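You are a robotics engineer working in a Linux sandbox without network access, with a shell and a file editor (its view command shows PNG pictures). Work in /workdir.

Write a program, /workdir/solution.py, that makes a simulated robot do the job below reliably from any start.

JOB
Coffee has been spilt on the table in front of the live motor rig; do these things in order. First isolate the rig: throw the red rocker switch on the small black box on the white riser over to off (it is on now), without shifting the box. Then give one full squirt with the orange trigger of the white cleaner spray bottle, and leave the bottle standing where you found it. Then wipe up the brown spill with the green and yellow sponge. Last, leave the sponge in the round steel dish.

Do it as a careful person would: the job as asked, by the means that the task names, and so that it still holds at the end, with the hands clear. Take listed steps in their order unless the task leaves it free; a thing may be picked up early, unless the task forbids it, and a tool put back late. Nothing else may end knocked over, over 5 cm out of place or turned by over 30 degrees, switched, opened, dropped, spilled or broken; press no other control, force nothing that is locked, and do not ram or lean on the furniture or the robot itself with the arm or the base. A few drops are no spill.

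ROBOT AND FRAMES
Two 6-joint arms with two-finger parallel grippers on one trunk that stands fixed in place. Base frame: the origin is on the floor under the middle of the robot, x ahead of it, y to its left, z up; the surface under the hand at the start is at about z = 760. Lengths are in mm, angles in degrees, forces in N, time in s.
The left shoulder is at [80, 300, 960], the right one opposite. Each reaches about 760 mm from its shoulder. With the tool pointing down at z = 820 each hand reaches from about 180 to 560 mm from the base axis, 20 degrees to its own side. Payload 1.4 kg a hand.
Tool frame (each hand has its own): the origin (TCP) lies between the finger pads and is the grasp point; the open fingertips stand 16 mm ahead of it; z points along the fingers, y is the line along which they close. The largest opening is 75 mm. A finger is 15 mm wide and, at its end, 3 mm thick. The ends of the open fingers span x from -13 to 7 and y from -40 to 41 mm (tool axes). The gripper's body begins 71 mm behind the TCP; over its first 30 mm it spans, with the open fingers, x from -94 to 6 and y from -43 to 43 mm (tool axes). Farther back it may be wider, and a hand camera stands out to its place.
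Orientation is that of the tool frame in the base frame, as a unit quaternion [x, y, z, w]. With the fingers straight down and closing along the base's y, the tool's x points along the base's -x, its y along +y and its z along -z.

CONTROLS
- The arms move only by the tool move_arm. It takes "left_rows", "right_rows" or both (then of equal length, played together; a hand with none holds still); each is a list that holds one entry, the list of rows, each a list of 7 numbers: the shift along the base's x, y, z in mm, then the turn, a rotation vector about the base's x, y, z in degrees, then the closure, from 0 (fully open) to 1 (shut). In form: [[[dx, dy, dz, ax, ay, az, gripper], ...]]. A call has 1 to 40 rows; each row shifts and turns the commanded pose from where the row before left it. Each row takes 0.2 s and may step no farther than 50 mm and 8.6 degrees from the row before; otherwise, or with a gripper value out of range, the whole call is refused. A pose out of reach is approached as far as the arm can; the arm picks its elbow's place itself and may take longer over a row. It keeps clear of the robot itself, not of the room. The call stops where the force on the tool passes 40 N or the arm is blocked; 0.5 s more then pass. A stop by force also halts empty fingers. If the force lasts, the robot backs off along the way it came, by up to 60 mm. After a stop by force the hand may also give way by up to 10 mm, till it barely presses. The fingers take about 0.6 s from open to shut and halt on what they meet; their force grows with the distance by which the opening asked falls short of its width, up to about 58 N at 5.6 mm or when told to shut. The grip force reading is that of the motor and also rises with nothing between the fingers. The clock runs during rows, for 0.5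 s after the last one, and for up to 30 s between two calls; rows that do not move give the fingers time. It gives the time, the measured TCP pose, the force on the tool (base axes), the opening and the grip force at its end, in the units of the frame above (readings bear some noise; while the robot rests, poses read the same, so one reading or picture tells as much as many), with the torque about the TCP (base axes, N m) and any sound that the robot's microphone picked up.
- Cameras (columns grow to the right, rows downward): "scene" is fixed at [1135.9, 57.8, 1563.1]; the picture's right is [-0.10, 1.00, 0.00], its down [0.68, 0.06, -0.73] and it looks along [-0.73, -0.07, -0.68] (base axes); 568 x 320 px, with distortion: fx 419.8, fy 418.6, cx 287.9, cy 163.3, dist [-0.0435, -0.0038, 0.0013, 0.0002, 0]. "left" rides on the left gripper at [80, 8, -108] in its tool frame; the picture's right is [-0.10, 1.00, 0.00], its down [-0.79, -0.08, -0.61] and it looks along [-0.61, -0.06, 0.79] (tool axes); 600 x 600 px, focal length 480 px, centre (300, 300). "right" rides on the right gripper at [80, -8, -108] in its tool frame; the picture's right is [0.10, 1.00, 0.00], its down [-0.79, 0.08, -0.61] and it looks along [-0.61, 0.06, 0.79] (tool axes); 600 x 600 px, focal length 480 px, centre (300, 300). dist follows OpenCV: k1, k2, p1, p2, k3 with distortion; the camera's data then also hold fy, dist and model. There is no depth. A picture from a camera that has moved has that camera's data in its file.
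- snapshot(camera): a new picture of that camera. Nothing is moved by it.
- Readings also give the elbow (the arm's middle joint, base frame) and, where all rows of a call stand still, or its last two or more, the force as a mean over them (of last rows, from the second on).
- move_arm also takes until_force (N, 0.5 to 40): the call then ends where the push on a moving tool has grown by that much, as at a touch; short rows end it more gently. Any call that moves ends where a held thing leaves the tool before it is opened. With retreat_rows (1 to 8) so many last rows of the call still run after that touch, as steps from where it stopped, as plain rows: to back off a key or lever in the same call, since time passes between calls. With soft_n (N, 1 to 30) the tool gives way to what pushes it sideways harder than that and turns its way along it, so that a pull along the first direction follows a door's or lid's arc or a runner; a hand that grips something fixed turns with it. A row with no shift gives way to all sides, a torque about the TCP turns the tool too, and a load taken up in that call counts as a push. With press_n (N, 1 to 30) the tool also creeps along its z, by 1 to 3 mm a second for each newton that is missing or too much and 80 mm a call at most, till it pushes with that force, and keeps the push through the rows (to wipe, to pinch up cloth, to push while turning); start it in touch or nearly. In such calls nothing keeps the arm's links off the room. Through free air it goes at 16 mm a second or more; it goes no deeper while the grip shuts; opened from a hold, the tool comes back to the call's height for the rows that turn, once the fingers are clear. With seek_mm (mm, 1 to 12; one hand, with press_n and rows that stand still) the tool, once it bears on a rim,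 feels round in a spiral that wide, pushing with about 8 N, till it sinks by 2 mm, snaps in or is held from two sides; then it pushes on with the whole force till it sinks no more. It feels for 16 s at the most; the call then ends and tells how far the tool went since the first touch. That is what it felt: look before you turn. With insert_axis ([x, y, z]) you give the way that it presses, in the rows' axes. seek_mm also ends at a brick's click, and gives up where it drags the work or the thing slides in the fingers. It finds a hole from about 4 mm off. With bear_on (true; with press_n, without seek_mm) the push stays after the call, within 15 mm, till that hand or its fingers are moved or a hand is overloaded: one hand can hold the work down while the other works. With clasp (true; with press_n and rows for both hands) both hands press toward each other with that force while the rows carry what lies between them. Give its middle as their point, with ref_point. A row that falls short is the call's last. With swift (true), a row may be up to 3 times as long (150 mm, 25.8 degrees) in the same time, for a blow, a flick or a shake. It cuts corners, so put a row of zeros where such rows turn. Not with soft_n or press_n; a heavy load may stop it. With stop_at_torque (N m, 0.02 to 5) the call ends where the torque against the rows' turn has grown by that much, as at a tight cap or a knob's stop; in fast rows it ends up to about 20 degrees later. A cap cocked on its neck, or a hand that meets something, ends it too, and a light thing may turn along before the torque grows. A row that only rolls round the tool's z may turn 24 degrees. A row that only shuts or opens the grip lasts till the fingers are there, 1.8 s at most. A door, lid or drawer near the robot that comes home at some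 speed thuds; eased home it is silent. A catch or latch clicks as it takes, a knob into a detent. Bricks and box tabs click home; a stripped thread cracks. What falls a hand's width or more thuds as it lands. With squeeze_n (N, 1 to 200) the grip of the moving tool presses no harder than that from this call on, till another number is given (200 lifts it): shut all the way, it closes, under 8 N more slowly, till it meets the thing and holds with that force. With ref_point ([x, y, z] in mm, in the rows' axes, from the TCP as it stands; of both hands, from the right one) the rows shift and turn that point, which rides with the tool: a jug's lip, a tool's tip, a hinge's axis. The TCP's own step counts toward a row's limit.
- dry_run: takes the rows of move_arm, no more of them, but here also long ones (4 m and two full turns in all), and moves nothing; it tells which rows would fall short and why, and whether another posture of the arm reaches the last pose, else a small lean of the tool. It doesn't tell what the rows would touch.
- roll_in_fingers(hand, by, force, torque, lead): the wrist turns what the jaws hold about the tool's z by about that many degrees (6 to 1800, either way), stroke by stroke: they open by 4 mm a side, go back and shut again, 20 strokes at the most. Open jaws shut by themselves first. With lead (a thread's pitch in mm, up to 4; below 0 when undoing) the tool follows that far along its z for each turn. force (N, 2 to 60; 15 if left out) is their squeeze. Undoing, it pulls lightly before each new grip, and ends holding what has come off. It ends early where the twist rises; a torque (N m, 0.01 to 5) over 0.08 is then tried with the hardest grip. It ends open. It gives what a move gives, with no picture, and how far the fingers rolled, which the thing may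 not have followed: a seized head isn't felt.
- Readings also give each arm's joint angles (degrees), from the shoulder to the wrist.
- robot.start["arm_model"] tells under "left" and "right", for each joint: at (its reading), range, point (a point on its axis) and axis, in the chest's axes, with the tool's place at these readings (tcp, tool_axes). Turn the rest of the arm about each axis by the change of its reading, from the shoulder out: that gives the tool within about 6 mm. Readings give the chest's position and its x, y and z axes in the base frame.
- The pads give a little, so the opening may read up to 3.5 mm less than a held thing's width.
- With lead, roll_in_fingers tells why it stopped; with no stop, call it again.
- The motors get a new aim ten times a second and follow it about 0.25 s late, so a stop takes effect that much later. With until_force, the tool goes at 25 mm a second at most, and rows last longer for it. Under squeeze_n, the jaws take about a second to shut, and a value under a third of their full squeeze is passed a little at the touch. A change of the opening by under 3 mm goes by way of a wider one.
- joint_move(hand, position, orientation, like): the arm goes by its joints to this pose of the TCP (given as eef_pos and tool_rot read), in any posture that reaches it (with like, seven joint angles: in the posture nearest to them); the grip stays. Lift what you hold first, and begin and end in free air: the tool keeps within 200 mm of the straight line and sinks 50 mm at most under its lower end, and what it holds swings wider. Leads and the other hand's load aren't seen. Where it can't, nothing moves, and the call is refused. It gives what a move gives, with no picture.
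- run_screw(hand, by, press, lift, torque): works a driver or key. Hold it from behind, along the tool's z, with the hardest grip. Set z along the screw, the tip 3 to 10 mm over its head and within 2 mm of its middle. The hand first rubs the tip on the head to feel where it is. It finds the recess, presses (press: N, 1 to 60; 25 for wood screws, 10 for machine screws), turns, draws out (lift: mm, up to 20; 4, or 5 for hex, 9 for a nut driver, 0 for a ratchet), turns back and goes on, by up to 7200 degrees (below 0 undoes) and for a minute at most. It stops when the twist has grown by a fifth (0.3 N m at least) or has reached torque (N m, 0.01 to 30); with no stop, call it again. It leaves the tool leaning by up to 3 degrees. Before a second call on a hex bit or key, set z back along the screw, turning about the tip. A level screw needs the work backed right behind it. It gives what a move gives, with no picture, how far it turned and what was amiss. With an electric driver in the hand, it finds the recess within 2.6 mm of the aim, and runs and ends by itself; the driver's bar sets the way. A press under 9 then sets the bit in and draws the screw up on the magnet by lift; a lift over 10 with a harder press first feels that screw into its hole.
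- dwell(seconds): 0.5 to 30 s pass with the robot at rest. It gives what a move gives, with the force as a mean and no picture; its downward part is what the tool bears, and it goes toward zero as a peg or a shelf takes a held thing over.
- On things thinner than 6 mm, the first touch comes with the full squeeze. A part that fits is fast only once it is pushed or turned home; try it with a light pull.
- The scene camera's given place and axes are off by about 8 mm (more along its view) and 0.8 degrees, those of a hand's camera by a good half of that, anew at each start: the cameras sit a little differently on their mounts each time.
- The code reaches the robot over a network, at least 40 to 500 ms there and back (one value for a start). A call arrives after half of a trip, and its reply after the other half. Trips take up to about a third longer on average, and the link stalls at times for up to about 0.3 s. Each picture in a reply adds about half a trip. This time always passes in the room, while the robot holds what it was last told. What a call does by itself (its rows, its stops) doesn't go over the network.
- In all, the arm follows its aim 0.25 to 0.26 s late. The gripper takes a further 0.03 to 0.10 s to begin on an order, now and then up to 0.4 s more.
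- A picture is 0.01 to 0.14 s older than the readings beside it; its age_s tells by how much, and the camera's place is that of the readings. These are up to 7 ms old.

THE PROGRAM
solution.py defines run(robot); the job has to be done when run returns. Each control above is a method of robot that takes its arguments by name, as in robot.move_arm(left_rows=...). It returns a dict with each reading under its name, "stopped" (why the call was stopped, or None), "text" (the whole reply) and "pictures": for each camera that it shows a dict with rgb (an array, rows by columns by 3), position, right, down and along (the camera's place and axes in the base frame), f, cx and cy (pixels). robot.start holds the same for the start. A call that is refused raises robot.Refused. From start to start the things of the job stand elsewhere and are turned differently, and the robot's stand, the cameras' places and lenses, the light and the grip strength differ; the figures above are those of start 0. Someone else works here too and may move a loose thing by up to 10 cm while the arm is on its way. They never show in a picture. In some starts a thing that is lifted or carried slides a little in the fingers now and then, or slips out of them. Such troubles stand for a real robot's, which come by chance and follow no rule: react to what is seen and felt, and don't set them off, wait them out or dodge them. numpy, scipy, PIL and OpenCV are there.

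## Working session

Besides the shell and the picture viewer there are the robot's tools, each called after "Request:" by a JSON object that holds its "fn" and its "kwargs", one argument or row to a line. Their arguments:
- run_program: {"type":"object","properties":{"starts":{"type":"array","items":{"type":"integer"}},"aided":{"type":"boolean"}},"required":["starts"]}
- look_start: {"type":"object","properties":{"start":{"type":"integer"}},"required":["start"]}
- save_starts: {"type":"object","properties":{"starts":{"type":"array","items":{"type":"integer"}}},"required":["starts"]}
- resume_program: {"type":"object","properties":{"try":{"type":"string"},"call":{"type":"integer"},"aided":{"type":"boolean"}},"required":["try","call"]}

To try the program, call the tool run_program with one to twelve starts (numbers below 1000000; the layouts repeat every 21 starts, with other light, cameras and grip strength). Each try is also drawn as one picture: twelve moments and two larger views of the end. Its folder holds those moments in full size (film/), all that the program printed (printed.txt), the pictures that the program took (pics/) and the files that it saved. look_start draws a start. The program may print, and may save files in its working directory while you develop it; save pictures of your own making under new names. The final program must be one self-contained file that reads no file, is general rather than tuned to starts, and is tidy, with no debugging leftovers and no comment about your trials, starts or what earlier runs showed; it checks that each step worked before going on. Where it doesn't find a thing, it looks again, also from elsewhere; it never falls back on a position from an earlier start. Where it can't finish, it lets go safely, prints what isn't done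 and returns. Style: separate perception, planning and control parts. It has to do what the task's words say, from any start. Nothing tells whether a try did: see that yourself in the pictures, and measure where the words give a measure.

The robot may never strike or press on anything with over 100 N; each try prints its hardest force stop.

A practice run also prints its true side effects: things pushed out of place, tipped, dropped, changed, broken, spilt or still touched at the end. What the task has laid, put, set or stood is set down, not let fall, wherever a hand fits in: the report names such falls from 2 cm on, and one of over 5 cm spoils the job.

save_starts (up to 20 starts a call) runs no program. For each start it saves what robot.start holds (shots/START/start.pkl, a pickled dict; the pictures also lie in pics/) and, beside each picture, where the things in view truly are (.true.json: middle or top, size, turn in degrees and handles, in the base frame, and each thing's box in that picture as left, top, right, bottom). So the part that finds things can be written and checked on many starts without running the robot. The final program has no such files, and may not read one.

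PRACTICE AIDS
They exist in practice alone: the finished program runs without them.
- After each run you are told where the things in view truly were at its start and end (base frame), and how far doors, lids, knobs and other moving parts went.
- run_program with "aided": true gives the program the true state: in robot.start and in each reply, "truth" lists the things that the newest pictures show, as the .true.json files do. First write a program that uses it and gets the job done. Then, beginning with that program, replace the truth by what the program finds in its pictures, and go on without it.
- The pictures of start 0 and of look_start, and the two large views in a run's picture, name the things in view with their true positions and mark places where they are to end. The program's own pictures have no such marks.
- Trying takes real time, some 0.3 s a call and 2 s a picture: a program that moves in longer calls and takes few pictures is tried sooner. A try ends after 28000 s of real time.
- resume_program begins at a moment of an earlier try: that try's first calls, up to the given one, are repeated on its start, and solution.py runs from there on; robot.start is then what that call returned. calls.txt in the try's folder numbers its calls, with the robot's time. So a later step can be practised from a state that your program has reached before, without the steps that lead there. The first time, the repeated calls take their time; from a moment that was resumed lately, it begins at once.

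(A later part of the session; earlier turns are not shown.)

View /workdir/mine/t.png

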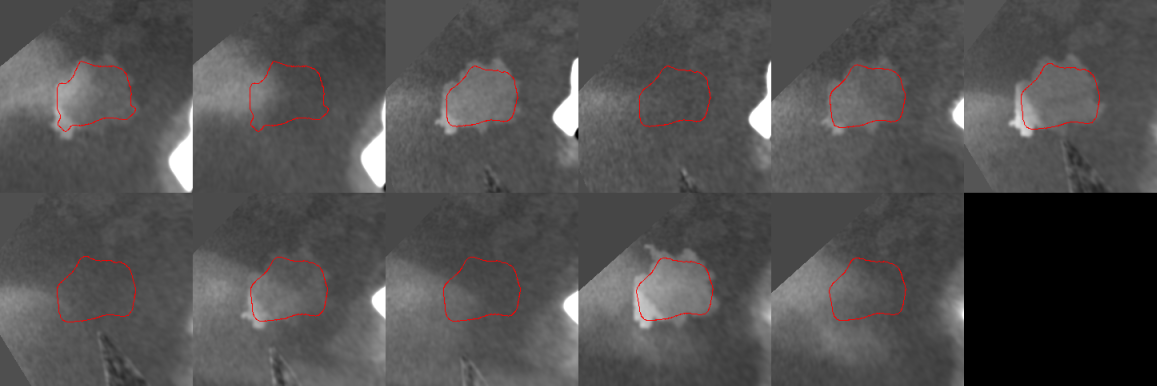

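```bash
cd /workdir && ls && wc -l src/* && cat build.sh && cat src/70_job.py
```

```text
build.sh
dbg.py
dev.py
jl.py
kin.py
mine
mont.py
pics
pics.sh
rep.sh
runs
shots
solution.py
src
start0
t10.py
t11.py
t12.py
t2.py
t3.py
t4.py
t5.py
t6.py
t7.py
t8.py
t9.py
t_find.py
tile.py
vis.py
x1.py
x2.py
x3.py
x4.py
x5.py
x6.py
xlib.py
   61 src/00_head.py
  183 src/10_camera.py
  150 src/20_fit.py
  235 src/30_things.py
   57 src/35_spill.py
  229 src/40_reach.py
  172 src/50_plans.py
  159 src/60_control.py
  374 src/70_job.py
 1620 total
#!/bin/bash
cd /workdir
python3 - "$@" <<'P'
import glob,sys
s='\n\n\n'.join(open(f).read().strip('\n') for f in sorted(glob.glob('src/*.py')))+'\n'
if 'dbg' in sys.argv: s+=open('dbg.py').read()
open('solution.py','w').write(s); compile(s,'solution.py','exec'); print(s.count('\n'),'lines')
P
# ======================================================================================
# The job
# ======================================================================================

TRIGGER_FORCE = 35.0
# The fingers' opening when they have pulled the trigger all the way to the collar.
PULLED_GAPS = (46.0, 54.0)
SPONGE_FORCE = 12.0
CLEAN_AREA = 120.0


class Room:
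    """What is known of the things, and how the arms get about among them and look for them."""

    def __init__(self, robot):
        readings = dict(robot.start)
        self.arms = {side: Arm(robot, readings, side) for side in SIDES}
        self.trackers = {thing: Tracker(thing) for thing in (SWITCH, BOTTLE, SPONGE, DISH)}

    def state(self, thing):
        return self.trackers[thing].state

    def other(self, arm):
        return next(other for other in self.arms.values() if other is not arm)

    def space(self, arm, at=None, tilt=None, alone=False):
        """The arm among all that is in its way but the thing it works at.

        With a tilt, it holds the sponge so; alone, it takes the other arm to be parked.
        """
        other = self.other(arm)
        tilt = arm.held_tilt if tilt is None else tilt
        posture = other.chain.solve([park_pose(other.chain)])[0][0] if alone else other.posture
        blocks = trunk_blocks([arm.chain, other.chain]) + [other.chain.outline(posture)]
        if self.state(SWITCH) is not None:
            blocks.append(rig_block(self.state(SWITCH), 90.0, 150.0))
        carried = tilt is not None or other.held_tilt is not None
        for thing, tracker in self.trackers.items():
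            if tracker.state is not None and thing is not at and not (thing is SPONGE and carried):
                blocks += blocks_of(thing, tracker.state)
        if tilt is None:
            return Space(arm.chain, arm.lean, blocks)
        return Space(arm.chain, arm.lean, blocks, 45.0, sponge_load(tilt))

    def travel(self, arm, pose):
        arm.follow(self.space(arm).route(arm.pose, pose))

    @staticmethod
    def is_parked(arm):
        return np.linalg.norm(arm.pose.place - park_pose(arm.chain).place) < 25.0

    def park(self, arm):
        if not self.is_parked(arm):
            self.travel(arm, park_pose(arm.chain))

    def withdraw(self):
        """Draws both hands back from where they stand before it lifts them, as nothing is known of the room yet."""
        for arm in self.arms.values():
            here, park = arm.pose, park_pose(arm.chain)
            arm.follow([here.shifted([min(park.place[0] + 40.0 - here.place[0], 0.0), 0.0, 30.0]), park])

    def note(self, arm, view, thing):
        """Takes in what a view of this arm's shows of a thing, and tells whether it shows it."""
        seen = self.trackers[thing].update(view)
        if seen:
            arm.lean = view.lean
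        return seen

    def views_round(self, first, tall):
        """Views from one lookout after another, of this arm first and then of the other."""
        for arm in (first, self.other(first)):
            if arm.held_tilt is not None:
                continue
            if self.other(arm).held_tilt is None:
                self.park(self.other(arm))
            for pose in lookouts(arm.chain, tall):
                if self.space(arm).ease([[pose]])[0] > 0.0:
                    with suppress(Blocked):
                        self.travel(arm, pose)
                    yield arm, arm.look()
            self.park(arm)

    def view_of(self, arm, point, distance):
        """A view of a point on the table, from about this distance if the arm can get there."""
        plan = plan_look(self.space(arm), arm.mount, point, distance)
        if plan.score > 0.0:
            with suppress(Blocked):
                self.travel(arm, plan.poses[0])
        return arm.look()

    def views_of(self, arm, point):
        return (self.view_of(arm, point, distance) for distance in (280.0, 350.0, 420.0))

    def search(self, things, first):
        """Looks round until all these things have been seen afresh."""
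        missing = list(things)
        for arm, view in self.views_round(first, tall=things[0] in (SWITCH, BOTTLE)):
            missing = [thing for thing in missing if not self.note(arm, view, thing)]
            if not missing:
                return
        raise Trouble(f"the {missing[0].name} can't be found")

    def close_in(self, thing, make_plan, arms, stations):
        """Brings the fittest of these arms through a plan's first stations, looking at each.

        If a look tells of other facts than those the plan was made for, the arm backs off and gets a new plan.
        """
        arm = None
        for _ in range(9):
            plans = {each: make_plan(each) for each in arms}
            arm = max(plans, key=lambda each: plans[each].score * (1.4 if each is arm else 1.0))
            plan, lean, passed = plans[arm], arm.lean, []
            if plan.score < 0.0:
                raise Trouble(f"the {thing.name} is out of reach")
            self.park(self.other(arm))
            for k, station in enumerate(plan.poses[:stations]):
                expected = self.state(thing)
                if k == 0:
                    self.travel(arm, station.on(expected))
                else:
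                    arm.glide(plan.poses[k - 1].on(expected), station.on(expected), 14.0 / k)
                passed.append(station.on(expected))
                seen = self.note(arm, arm.look(), thing)
                if not seen or flat_distance(self.state(thing), expected) > 12.0:
                    break
                if k == 0 and np.linalg.norm(arm.lean - lean) > 2.0:
                    break
            else:
                return arm, plan
            if passed[1:]:
                arm.follow(passed[-2::-1], STEADY)
            if not seen and not self.note(arm, arm.look(), thing):
                self.search([thing], arm)
        raise Trouble(f"the hand can't get to the {thing.name}")


class Job:
    """The four steps. Each returns only when it has seen or felt that it worked."""

    def __init__(self, robot):
        self.room = Room(robot)
        self.left, self.right = (self.room.arms[side] for side in SIDES)
        self.wiper = None

    def isolate_rig(self):
        room, tracker = self.room, self.room.trackers[SWITCH]
        room.withdraw()
        room.search([BOTTLE, SWITCH], self.right)
        off_end = None
        for most_force in (7.0, 9.0, 11.0, 11.0):
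            with self.recovering():
                arm, plan = room.close_in(
                    SWITCH, lambda arm: plan_press(room.space(arm, SWITCH, alone=True), tracker.state),
                    room.arms.values(), 2)
                off_end = off_end or np.sign(tracker.state[4])
                if off_end * tracker.state[4] > 0.0:
                    self.press_rocker(arm, plan, off_end * ROCKER_LEVER * X_AXIS, most_force)
                seen = room.note(arm, arm.look(), SWITCH)
                arm.follow([plan.poses[0].on(tracker.state)])
                if seen and off_end * tracker.state[4] < -5.0:
                    return
        raise Trouble("the rocker doesn't go over")

    def squirt(self):
        room, tracker = self.room, self.room.trackers[BOTTLE]
        pulled = False
        for _ in range(4):
            with self.recovering():
                arm, plan = room.close_in(
                    BOTTLE, lambda arm: plan_squeeze(room.space(arm, BOTTLE, alone=True), tracker.state),
                    room.arms.values(), 3)
                found = tracker.state
                far, near, close, grip = (pose.on(found) for pose in plan.poses)
                arm.glide(close, grip, 4.0)
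                # The hand yields toward the collar as the fingers shut, so that the bottle stays put.
                toward_collar = -5.5 * heading(found[3])
                reply = arm.grip(1.0, TRIGGER_FORCE, toward_collar)
                pulled = "click" in reply.get("heard", "") or PULLED_GAPS[0] < arm.gap < PULLED_GAPS[1]
                arm.grip(0.0, TRIGGER_FORCE, -toward_collar)
                arm.glide(grip, near, 7.0)
                arm.follow([far])
                tracker.forget_views()
                if not room.note(arm, arm.look(), BOTTLE):
                    room.search([BOTTLE], arm)
                if flat_distance(tracker.state, found) > 35.0:
                    print("The bottle no longer stands quite where it was found.")
            if pulled:
                return
        raise Trouble("the trigger doesn't go all the way")

    def wipe(self):
        room = self.room
        spill = self.find_table_things()
        self.wiper = arm = max(room.arms.values(), key=lambda arm: self.plan_sponge(arm, spill).score)
        helper = room.other(arm)
        room.park(arm)
        as_helper_sees = self.look_closer(helper, spill, 360.0)
        watch = helper.pose
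        room.park(helper)
        spill = self.look_closer(arm, spill, 260.0)
        for rounds in range(8):
            with self.recovering():
                if arm.held_tilt is None:
                    self.take_sponge(spill)
                self.scrub(spill, min(3.5 + 0.5 * rounds, 5.5), min(WIPE_MARGIN + 5.0 * rounds, 25.0))
                room.travel(helper, watch)
                stain = stain_left(helper.look(), as_helper_sees)
                room.park(helper)
                if stain is not None and stain < CLEAN_AREA:
                    return
        raise Trouble("the table doesn't come clean")

    def put_sponge_away(self):
        room, arm = self.room, self.wiper
        for _ in range(6):
            with self.recovering():
                if arm.held_tilt is None:
                    self.take_sponge(None)
                self.set_sponge_down()
            for view in room.views_of(arm, room.state(DISH)[:3]):
                if room.note(arm, view, DISH) and room.note(arm, view, SPONGE):
                    if lies_in_dish(room.trackers[SPONGE].latest, room.trackers[DISH].latest):
                        return room.park(arm)
                    break
        raise Trouble("the sponge doesn't come to lie in the dish")

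    # ---- parts of the steps ----

    def press_rocker(self, arm, plan, lever, most_force):
        """Presses the rocker down at this place along it, and comes back to the plan's second station."""
        room, tracker = self.room, self.room.trackers[SWITCH]
        _, near, over, touch = plan.poses
        stations = [near, over.shifted(lever), touch.shifted(lever + 7.0 * UP)]
        arm.grip(1.0, 20.0)
        for start, goal, stride in zip(stations, stations[1:], (9.0, 4.0)):
            arm.glide(start.on(tracker.state), goal.on(tracker.state), stride)
            room.note(arm, arm.look(), SWITCH)
        tracker.forget_views()
        arm.push_down(placed(lever + ROCKER_TOP * UP, tracker.state), most_force)
        arm.settle(near.on(tracker.state), 8.0, STEADY, 2)
        arm.grip(0.0)

    def find_table_things(self):
        """Finds the sponge and the dish, and gives the spill."""
        room, spill = self.room, None
        for arm, view in room.views_round(self.left, tall=False):
            for thing in (SPONGE, DISH):
                room.note(arm, view, thing)
            spill = spill or find_spill(view)
            if spill is not None and room.state(SPONGE) is not None and room.state(DISH) is not None:
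                return spill
        raise Trouble("the spill, the sponge or the dish can't be found")

    def look_closer(self, arm, spill, distance):
        """The spill in terms of this arm's readings; the arm stays where it sees it with table all round."""
        for farther in (0.0, 0.0, 50.0, 100.0, 150.0):
            view = self.room.view_of(arm, spill.middle, distance + farther)
            seen = find_spill(view, spill.middle)
            spill = seen or spill
            if seen is not None and seen.in_sight(view, 22.0):
                return seen
        if seen is None:
            raise Trouble(f"the {arm.side} hand can't get a view of the spill")
        return seen

    def plan_sponge(self, arm, spill):
        room = self.room
        return plan_sponge_work(lambda at, tilt: room.space(arm, at, tilt, alone=True),
                                room.state(SPONGE), spill, room.state(DISH))

    def take_sponge(self, spill):
        room, arm = self.room, self.wiper
        _, plan = room.close_in(SPONGE, lambda arm: self.plan_sponge(arm, spill), [arm], 3)
        found = room.state(SPONGE)
        over, grip = (pose.on(found) for pose in plan.poses[2:])
        arm.glide(over, grip, 4.0)
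        room.trackers[SPONGE].forget_views()
        if not room.note(arm, arm.look(), SPONGE) or np.linalg.norm(room.state(SPONGE)[:3] - found[:3]) > 10.0:
            raise Blocked("the sponge doesn't lie flat between the fingers")
        arm.grip(1.0, SPONGE_FORCE)
        arm.held_tilt = plan.tilt
        room.trackers[SPONGE].forget_views()
        arm.settle(grip.shifted(CARRY_LIFT * UP), 6.0, tries=2)

    def scrub(self, spill, force, margin):
        room, arm = self.room, self.wiper
        ends = plan_wipe(room.space(arm), spill, arm.held_tilt, margin).poses
        room.travel(arm, ends[0].shifted(CARRY_LIFT * UP))
        arm.settle(ends[0].shifted(8.0 * UP), 4.0, tries=2)
        arm.scrub(list(zip(ends[::2], ends[1::2])), force)
        arm.settle(ends[-2].shifted(CARRY_LIFT * UP), 7.0, tries=2)
        room.travel(arm, plan_stand_off(room.space(arm), spill, room.state(DISH), arm.held_tilt).poses[0])

    def get_over_dish(self):
        """Brings the sponge over the middle of the dish, and gives the poses over it and on its floor."""
        room, arm = self.room, self.wiper
        for _ in range(6):
            expected = room.state(DISH)
            plan = plan_set_down(room.space(arm, DISH), expected, arm.held_tilt)
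            if plan.score < 0.0:
                raise Trouble("the dish is out of reach")
            over = plan.poses[0].on(expected)
            if arm.pose.place[2] < over.place[2] - 8.0:
                away = (arm.pose.place - over.place) * LEVEL
                if np.linalg.norm(away) > 200.0:
                    place = over.place * LEVEL + 180.0 * away / np.linalg.norm(away) + arm.pose.place * UP
                    room.travel(arm, Pose(place, facing(arm.chain.bearing(place), arm.held_tilt)))
                arm.settle(arm.pose.shifted((over.place - arm.pose.place + 4.0) * UP), 5.0, STEADY, 3)
            arm.follow(room.space(arm, DISH).route(arm.pose, over), 24.0)
            for k, pose in enumerate(looks_round_dish(room.space(arm), over)):
                arm.settle(pose, 4.0 if k == 0 else 20.0, STEADY, 2)
                if room.note(arm, arm.look(), DISH):
                    break
            else:
                room.search([DISH], room.other(arm))
                room.park(room.other(arm))
            if k == 0 and flat_distance(room.state(DISH), expected) < 12.0:
                return [pose.on(room.state(DISH)) for pose in plan.poses]
        raise Trouble("the hand can't get over the dish")

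    def set_sponge_down(self):
        arm = self.wiper
        over, floor = self.get_over_dish()
        arm.glide(over, floor, 8.0)
        arm.held_tilt = None
        arm.grip(0.0)
        arm.glide(floor, floor.shifted(70.0 * UP), 12.0)

    # ---- when something goes wrong ----

    @contextmanager
    def recovering(self):
        """Ends an attempt that has gone wrong in such a way that the next one can begin."""
        try:
            yield
        except Slipped:
            self.find_sponge_again()
        except Blocked:
            self.let_go()

    def find_sponge_again(self):
        room, arm = self.room, self.wiper
        lost = arm.pose
        arm.glide(lost, lost.shifted(70.0 * UP), 18.0)
        arm.grip(0.0)
        place = np.r_[lost.place[:2], SPONGE.level]
        if not any(room.note(arm, view, SPONGE) for view in room.views_of(arm, place)):
            room.search([SPONGE], arm)

    def let_go(self):
        """Sets down what is held, opens the fingers and takes the hands out of the way."""
        for arm in self.room.arms.values():
            with suppress(Trouble):
                if arm.held_tilt is not None:
                    arm.held_tilt = None
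                    arm.shift((SPONGE_HELD_Z - arm.pose.place[2]) * UP)
                arm.grip(0.0)
                if not self.room.is_parked(arm):
                    arm.glide(arm.pose, arm.pose.shifted(-70.0 * arm.pose.rot[:, 2]), 12.0)
                    self.room.park(arm)


def run(robot):
    job = Job(robot)
    steps = [("switching the rig off", job.isolate_rig), ("the squirt of cleaner", job.squirt),
             ("wiping up the spill", job.wipe), ("leaving the sponge in the dish", job.put_sponge_away)]
    for k, (_, step) in enumerate(steps):
        try:
            step()
        except (Trouble, robot.Refused) as trouble:
            job.let_go()
            print(f"Stopped because {trouble}. Not done: {', '.join(name for name, _ in steps[k:])}.")
            return
    print("Done: the rig is off, one squirt is given, the spill is wiped up and the sponge lies in the dish.")
```

```bash
cd /workdir && cat src/60_control.py
```

```text
# ======================================================================================
# Control
# ======================================================================================

FAST, STEADY, SLOW = 36.0, 16.0, 8.0
SWING = 7.5
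MOST_ROWS = 40
STILL = (np.zeros(3), np.zeros(3))
LEVEL = np.array([1.0, 1.0, 0.0])
LEAST_HOLD = 15.0


def steps_along(shift, pace, swing=(0.0, 0.0, 0.0)):
    """Even (shift, turn) steps that add up to this shift and turn."""
    count = int(np.ceil(max(np.linalg.norm(shift) / pace, np.linalg.norm(swing) / SWING, 1.0)))
    return [(np.divide(shift, count), np.divide(swing, count))] * count


class Arm:
    """One arm with its hand and camera. `readings` is shared by both arms and always holds the newest."""

    def __init__(self, robot, readings, side):
        self.robot, self.readings, self.side = robot, readings, side
        self.chain = Chain(robot.start, side)
        self.closure = 0.0
        self.lean = np.zeros(3)
        self.held_tilt = None
        first = View(robot.start["pictures"][side], self._read_pose())
        mount = calibrate_mount(first)
        self.mount, self.calibrated = mount or first.mount, mount is not None

    def _read_pose(self):
        return (np.array(self.readings[f"{self.side}_eef_pos"], float),
                Rotation.from_quat(self.readings[f"{self.side}_tool_rot"]).as_matrix())

    @property
    def pose(self):
        """The tool's pose as read, turned by the lean that its camera has shown."""
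        place, rot = self._read_pose()
        return Pose(place, turn(self.lean) @ rot)

    @property
    def gap(self):
        return float(self.readings[f"{self.side}_finger_gap"])

    @property
    def posture(self):
        return np.array(self.readings[f"{self.side}_joint angles"], float)[self.chain.live]

    def rest(self):
        """Waits until the arm has stopped swaying."""
        for _ in range(6):
            before = self.pose.place
            self.send([STILL])
            if np.linalg.norm(self.pose.place - before) < 0.7:
                return

    def look(self):
        self.rest()
        picture = self.robot.snapshot(camera=self.side)["pictures"][self.side]
        if not self.calibrated and self.gap > FULL_GAP - 2.0:
            mount = calibrate_mount(View(picture, self._read_pose()))
            self.mount, self.calibrated = mount or self.mount, mount is not None
        held = None if self.held_tilt is None else sponge_bounds(self.held_tilt)
        view = View(picture, self._read_pose(), self.mount, self.gap, held)
        view.lean = self.lean
        return view

    def _call(self, steps, **options):
        rows = [[*map(float, shift), *map(float, swing), self.closure] for shift, swing in steps]
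        try:
            reply = self.robot.move_arm(**{f"{self.side}_rows": [rows]}, **options)
        except self.robot.Refused as refusal:
            raise Blocked(f"a move of the {self.side} arm was refused: {refusal}") from refusal
        self.readings.update(reply)
        return reply

    def send(self, steps, **options):
        """Plays (shift, turn) steps up to the first call that is stopped, and gives the last reply."""
        for first in range(0, len(steps), MOST_ROWS):
            reply = self._call(steps[first:first + MOST_ROWS], **options)
            if self.held_tilt is not None and reply["stopped"]:
                self._call([STILL] * 6)
            if self.held_tilt is not None and self.gap < LEAST_HOLD:
                self.held_tilt = None
                raise Slipped("the sponge has slipped out of the fingers")
            if reply["stopped"]:
                break
        return reply

    def shift(self, shift, pace=SLOW):
        """Shifts the commanded pose, wherever the tool has got to."""
        return self.send(steps_along(shift, pace))

    def follow(self, poses, pace=FAST):
        """Goes through these poses in straight lines."""
        steps = []
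        for here, there in zip([self.pose] + poses, poses):
            steps += steps_along(there.place - here.place, pace, rotvec_of(there.rot @ here.rot.T))
        reply = self.send(steps)
        if reply["stopped"]:
            raise Blocked(f"the {self.side} arm was stopped: {reply['stopped']}")
        if "out of reach" in reply["text"] and np.linalg.norm(self.pose.place - poses[-1].place) > 20.0:
            raise Blocked(f"the {self.side} arm fell short")

    def glide(self, start, goal, stride):
        """Follows the line between two poses in short calls, each of which also makes up for the miss so far.

        This keeps the tool on the line, where the joints' friction would throw it off in a long call.
        """
        for share in np.linspace(0.0, 1.0, start.steps_to(goal, stride, SWING) + 1)[1:]:
            self.follow([start.toward(goal, share)], stride / 3.0)

    def settle(self, pose, tolerance, pace=SLOW, tries=4):
        """Goes to a pose, and makes up for what the soft joints leave of the way."""
        for _ in range(tries):
            self.follow([pose], pace)
            if np.linalg.norm(self.pose.place - pose.place) < tolerance:
                return

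    def grip(self, closure, force=200.0, shift=(0.0, 0.0, 0.0)):
        """Opens (0) or shuts (1) the fingers with at most this force, while the hand makes this shift."""
        self.closure = closure
        return self.send([(np.divide(shift, 4), np.zeros(3))] * 4 + [STILL] * 4, squeeze_n=force)

    def push_down(self, spot, most_force):
        """Presses the shut fingertips straight down on a spot until it clicks, and lifts them again.

        The soft joints would let the tips slide outward, so each step leans back by as much.
        """
        step_force = 0.7
        harder = -step_force * self.chain.give(self.pose) @ UP
        sent = np.zeros(3)
        for step in [(spot - self.pose.point(FINGERTIP)) * UP] + [harder] * int(most_force / step_force):
            step = step + 0.7 * (spot - self.pose.point(FINGERTIP)) * LEVEL
            reply = self.shift(step)
            sent += step
            if reply["stopped"] or "click" in reply.get("heard", "") or (spot - self.pose.point(FINGERTIP))[2] > 13.0:
                break
        self.shift(10.0 * UP - sent, STEADY)

    def scrub(self, lanes, force):
        """Presses the sponge on the table from just over the first lane, and rubs each lane to and fro.

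        The sponge trails the commanded pose, so each stroke is sent farther by as much as the last fell short.
        """
        pressing = (self.pose.place - lanes[0][0].place) * UP + force * self.chain.give(lanes[0][0]) @ UP
        aim, lag, drift = self.pose.place * LEVEL, 14.0, np.zeros(3)
        self.shift(-pressing)
        for start, end in lanes:
            for here, there in ((start.place, end.place), (end.place, start.place)):
                along = (there - here) / np.linalg.norm(there - here)
                goal = (there + lag * along + drift) * LEVEL
                ahead = ((goal - aim) @ along) * along
                self.send(steps_along(goal - aim - ahead, STEADY) + steps_along(ahead, STEADY))
                aim, short = goal, (there - self.pose.place) * LEVEL
                lag = np.clip(lag + 0.6 * short @ along, 0.0, 30.0)
                drift = np.clip(drift + 0.6 * (short - (short @ along) * along), -20.0, 20.0)
        self.shift((self.pose.place - aim) * LEVEL + pressing + 10.0 * UP, STEADY)
```

```bash
cd /workdir && cat src/00_head.py src/35_spill.py src/50_plans.py
```

```text
"""Isolate the rig, give one squirt of cleaner, wipe up the spill, leave the sponge in the dish.

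The file has four parts: perception (pictures to places), planning (places to poses that the arms
can take), control (poses to rows) and the job itself. Units are mm, degrees and N; vectors are in
the base frame unless they are said to be in a tool's or a thing's own frame.
"""
from contextlib import contextmanager, suppress
from dataclasses import dataclass, field
from itertools import product

import cv2
import numpy as np
from scipy.ndimage import map_coordinates
from scipy.optimize import least_squares
from scipy.signal import fftconvolve
from scipy.spatial.distance import cdist
from scipy.spatial.transform import Rotation

SIDES = ("left", "right")
TABLE_Z = 760.0
WORK_RADIUS = 850.0
FULL_GAP = 75.0
X_AXIS, Y_AXIS, UP = np.eye(3)


class Trouble(Exception):
    """A step can't be done or confirmed."""


class Blocked(Trouble):
    """A move can't be made, or was stopped before its end."""


class Slipped(Trouble):
    """The sponge has left the fingers."""


def turn(rotvec):
    """Rotation matrix of a rotation vector in degrees."""
    return cv2.Rodrigues(np.radians(np.asarray(rotvec, float)))[0]


def rotvec_of(matrix):
    return Rotation.from_matrix(matrix).as_rotvec(degrees=True)


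def heading(yaw):
    return np.array([np.cos(np.radians(yaw)), np.sin(np.radians(yaw)), 0.0])


def yaw_of(vector):
    return float(np.degrees(np.arctan2(vector[1], vector[0])))


def wrap(angle, period=360.0):
    return (angle + period / 2) % period - period / 2


def flat_distance(a, b):
    return float(np.hypot(a[0] - b[0], a[1] - b[1]))

# ======================================================================================
# Perception: the spill
# ======================================================================================

@dataclass
class Spill:
    """The outline of a patch on the table."""
    outline: np.ndarray

    @property
    def middle(self):
        return (self.outline.min(axis=0) + self.outline.max(axis=0)) / 2

    def in_sight(self, view, border):
        """Whether this view shows all of the patch's place and so many mm of table round it."""
        spots = self.outline[:, None] + border * grid((-1, 0, 1), (-1, 0, 1), (0,))
        return bool(view.sees(view.project(spots.reshape(-1, 3))).all())


def find_spill(view, near=None):
    """The darkest even brown patch that lies on plain table (near this place, if one is given), or None."""
    colours, best, best_shade = view.colours, None, 0.45
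    mask = (colours.match["brown"] * view.clear > 0.5).astype(np.uint8)
    mask = cv2.morphologyEx(mask, cv2.MORPH_OPEN, np.ones((3, 3), np.uint8))
    for contour in cv2.findContours(mask, cv2.RETR_EXTERNAL, cv2.CHAIN_APPROX_NONE)[0]:
        spill = Spill(view.on_level(contour[:, 0].astype(float), TABLE_Z))
        area = cv2.contourArea(spill.outline[:, :2].astype(np.float32))
        steep = flat_distance(spill.middle, view.eye) < 2.6 * (view.eye[2] - TABLE_Z)
        if not 1500.0 < area < 30000.0 or not steep or near is not None and flat_distance(spill.middle, near) > 110.0:
            continue
        patch = cv2.drawContours(np.zeros_like(mask), [contour], 0, 1, cv2.FILLED)
        ring = cv2.dilate(patch, None, iterations=8) > cv2.dilate(patch, None, iterations=4)
        ring &= view.clear > 0
        if ring.sum() < 20:
            continue
        plain = np.mean((np.abs(colours.warmth[ring]) < 0.25) & (colours.light[ring] > 0.4))
        darkest, middling, lightest = np.percentile(colours.light[patch > 0], (10, 50, 90))
        shade = middling / np.median(colours.light[ring])
        if plain > 0.75 and lightest - darkest < 0.9 * middling and shade < best_shade:
            best, best_shade = spill, shade
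    return best


def stain_left(view, spill, pitch=2.0):
    """The area (mm2) on and round a spill's place that still has its tint; None if the place isn't in sight."""
    span = np.arange(-120.0, 120.1, pitch)
    spots = spill.middle + grid(span, span, (0.0,))
    outline = spill.outline[:, :2].astype(np.float32)
    outside = -np.array([cv2.pointPolygonTest(outline, spot, True) for spot in spots[:, :2].tolist()])
    pixels = view.project(spots)
    seen = view.sees(pixels)
    warmth = view.sample(cv2.GaussianBlur(view.colours.warmth, (0, 0), 2.0), pixels)
    near, around = seen & (outside < 18.0), seen & (outside > 18.0) & (outside < 45.0)
    if seen[outside < 8.0].mean() < 0.98:
        return None
    excess = warmth[near] - np.median(warmth[around])
    return float(np.sum(excess > 0.035) * pitch ** 2)


# ======================================================================================
# Planning: the poses for each step
# ======================================================================================

# The edge of the shut fingertips that comes down first when they are tilted, in the tool frame.
FINGERTIP = np.array([5.5, 0.0, 16.0])
# The rocker is pressed this far from its pivot, where its raised end stands this high over the pivot.
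ROCKER_LEVER, ROCKER_TOP = 8.5, 7.4
# Where the fingers take the spray head, in its own frame: across the collar and the trigger, clear of the head.
TRIGGER_GRIP = np.array([15.0, 0.0, -13.0])
SPONGE_GRIP_DEPTH = 6.0
SPONGE_HELD_Z = SPONGE.level - SPONGE_GRIP_DEPTH
CARRY_LIFT = 20.0
WIPE_MARGIN = 12.0


@dataclass
class Plan:
    """Poses for one arm, how well they suit it (below 0: not at all), and the tilt of its fingers."""
    side: str
    poses: list
    score: float
    tilt: float = 0.0


def choose(space, options, state=(0.0, 0.0, 0.0, 0.0)):
    """The best of these options; each is (poses in the frame of a thing in this state, cost, tilt)."""
    ease = space.ease([[pose.on(state) for pose in poses] for poses, _, _ in options])
    scores = np.where(ease > 0.0, ease * np.exp([-cost for _, cost, _ in options]), ease)
    poses, _, tilt = options[int(np.argmax(scores))]
    return Plan(space.chain.side, poses, float(scores.max()), tilt)


def park_pose(chain):
    """The arm swung out to its own side, which leaves the table to the other."""
    yaw = 40.0 * np.sign(chain.shoulder[1])
    return Pose(np.r_[chain.shoulder[:2], 1000.0] + 200.0 * heading(yaw), facing(yaw, 8.0))


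def lookouts(chain, tall):
    """Poses from which a hand sees the table, or (tall) what stands high over it; the likeliest first."""
    inward = -np.sign(chain.shoulder[1])
    if tall:
        stands = [(310, 80, 1070, 8, 52), (330, 150, 1070, 25, 48), (310, 0, 1090, -8, 55), (320, 170, 1090, 5, 40),
                  (310, 110, 1090, 45, 55), (300, 0, 1090, -30, 55)]
    else:
        stands = [(270, 170, 1040, 20, 15), (250, 40, 1010, 0, 0), (290, 40, 1060, 0, 25), (250, 200, 1010, 35, 0),
                  (260, -60, 1020, -20, 8), (330, 230, 1070, 35, 25)]
    return [Pose(np.array([x, chain.shoulder[1] + inward * y, z]), facing(inward * yaw, tilt))
            for x, y, z, yaw, tilt in stands]


def plan_look(space, mount, point, distance):
    """A pose that has this point in the part of the picture that the fingers leave free."""
    sight = mount.place + distance * turn(-Y_AXIS * 18.5) @ UP
    options = []
    for swing, tilt, farther in product(range(-45, 46, 15), range(0, 46, 5), (0.0, 60.0)):
        rot = facing(space.chain.bearing(point) + swing, tilt)
        options.append(([Pose(point - rot @ (sight + farther * UP), rot)],
                        0.004 * abs(swing) + 0.008 * abs(tilt - 20) + 0.004 * farther, tilt))
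    return choose(space, options)


def plan_press(space, switch):
    """Stations on the way to the rocker, the last with the fingertips on its middle, as high as its raised end."""
    options = []
    for swing, tilt in product(range(-30, 31, 10), range(25, 76, 5)):
        yaw = space.chain.bearing(switch) + swing - switch[3]
        rot = facing(yaw, tilt)
        touch = Pose(ROCKER_TOP * UP - rot @ FINGERTIP, rot)
        poses = [touch.shifted(shift) for shift in (rot @ [10, 0, -115], rot @ [-5, 0, -58], 22 * UP, 0 * UP)]
        options.append((poses, 0.012 * abs(tilt - 35) + 0.004 * abs(swing), tilt))
    return choose(space, options, switch)


def plan_squeeze(space, bottle):
    """Stations on the way to the spray head, the last with the open fingers beside its collar and trigger."""
    options = []
    for yaw, swing, tilt, slack in product((-90, 90), (-10, 0, 10), (90, 85, 80, 75), (0, 12, 25)):
        ahead = heading(yaw + swing)
        grip = Pose(TRIGGER_GRIP - 9.0 * ahead - 0.2 * (90 - tilt) * UP, facing(yaw + swing, tilt))
        far = Pose(grip.place - (100.0 - slack) * ahead + slack * UP, facing(yaw + swing, tilt - slack))
        options.append(([far, grip.shifted(-50.0 * ahead), grip.shifted(-26.0 * ahead), grip],
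                        0.03 * (90 - tilt) + 0.03 * abs(swing) + 0.003 * slack, tilt))
    return choose(space, options, bottle)


def held_sponge(tilt, points):
    """Points given from the middle of the sponge's top, in the frame of the tool that holds it at this tilt."""
    return (np.asarray(points, float) + SPONGE_GRIP_DEPTH * UP) @ facing(0.0, tilt)


def sponge_load(tilt):
    middles = held_sponge(tilt, grid((-28.0, 0.0, 28.0), (-14.0, 14.0), (-SPONGE.height / 2,)))
    return np.c_[middles, np.full(len(middles), 18.0)]


def sponge_bounds(tilt):
    """Corner points of a box, in the tool frame, that holds the sponge even if it has slid in the fingers."""
    return held_sponge(tilt, grid((-60.0, 60.0), (-38.0, 38.0), (8.0, -SPONGE.height - 8.0)))


def plan_grasp(space, sponge, tilt):
    """Stations on the way down to the sponge, the last with the open fingers beside its long sides."""
    options = []
    for yaw, cant in product((0, 180), (-20, -10, 0, 10, 20)):
        grip = Pose(-SPONGE_GRIP_DEPTH * UP, facing(yaw, tilt, cant))
        poses = [grip.shifted(up * UP - back * heading(yaw)) for up, back in ((100, 35), (58, 8), (30, 0), (0, 0))]
        options.append((poses, 0.04 * abs(cant), tilt))
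    return choose(space, options, sponge)


def plan_wipe(space, spill, tilt, margin):
    """The two ends of each lane over the spill, in turn; the sponge's long side leads."""
    options = []
    for swing, overrun in product(range(-60, 61, 10), (margin, margin - 15.0, margin - 30.0)):
        yaw = space.chain.bearing(spill.middle) + swing
        frame = turn(UP * yaw)
        (near, right, _), (far, left, _) = (spill.outline @ frame).min(axis=0), (spill.outline @ frame).max(axis=0)
        reach = max((far - near) / 2 + margin - 0.35 * SPONGE.length, 8.0)
        lanes = (near + far) / 2 + np.linspace(-reach, reach, 2 + int(reach // 25.0))
        ends = (right - overrun, left + overrun)[::-int(np.sign(space.chain.shoulder[1]))]
        poses = [Pose(frame @ [lane, end, SPONGE_HELD_Z], facing(yaw, tilt)) for lane in lanes for end in ends]
        options.append((poses, 0.005 * abs(swing) + 0.015 * (margin - overrun), tilt))
    return choose(space, options)


def plan_stand_off(space, spill, dish, tilt):
    """A pose with the sponge just over the table on the dish's side, out of the other hand's view of the spill."""
    options = []
    for swing, distance in product(range(-75, 76, 15), (150.0, 180.0)):
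        place = spill.middle + distance * heading(yaw_of(dish[:3] - spill.middle) + swing)
        place[2] = SPONGE_HELD_Z + CARRY_LIFT
        options.append(([Pose(place, facing(space.chain.bearing(place), tilt))], 0.004 * abs(swing), tilt))
    return choose(space, options)


def plan_set_down(space, dish, tilt):
    """Poses with the sponge over the dish and on its floor, in the dish's own frame."""
    options = []
    for swing, lean in product(range(-60, 61, 15), (0, 8, 16)):
        rot = facing(space.chain.bearing(dish) + swing - dish[3], tilt + lean)
        floor = Pose((SPONGE_HELD_Z - TABLE_Z - DISH.depth + 0.4 * lean) * UP, rot)
        over = floor.shifted((DISH.depth + 18.0 + 0.4 * lean) * UP)
        options.append(([over, floor], 0.004 * abs(swing) + 0.04 * lean, tilt))
    return choose(space, options, dish)


def looks_round_dish(space, over):
    """The pose over the dish's last place, then others near it from which to look past the held sponge."""
    ahead = heading(space.chain.bearing(over.place))
    poses = [over.shifted(up * UP - back * ahead + left * np.cross(UP, ahead))
             for up, back, left in ((25, 60, 0), (25, 130, 0), (25, 50, 70), (25, 50, -70), (25, -50, 0))]
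    return [over] + [pose for pose, ease in zip(poses, space.ease([[pose] for pose in poses])) if ease > 0.0]


def plan_sponge_work(space_for, sponge, spill, dish):
    """The grasp that also lets the arm reach the dish and, if there is one, wipe the spill.

    `space_for(thing, tilt)` gives the arm's space when it works at that thing, holding the sponge at that tilt.
    """
    plans = []
    for tilt in (10, 18, 25, 32, 38):
        plan = plan_grasp(space_for(SPONGE, None), sponge, tilt)
        plan.score = min(plan.score, plan_set_down(space_for(DISH, tilt), dish, tilt).score)
        if spill is not None:
            plan.score = min(plan.score, plan_wipe(space_for(None, tilt), spill, tilt, WIPE_MARGIN).score)
        plan.score *= np.exp(-0.015 * abs(tilt - 22) * np.sign(plan.score))
        plans.append(plan)
    return max(plans, key=lambda plan: plan.score)
```

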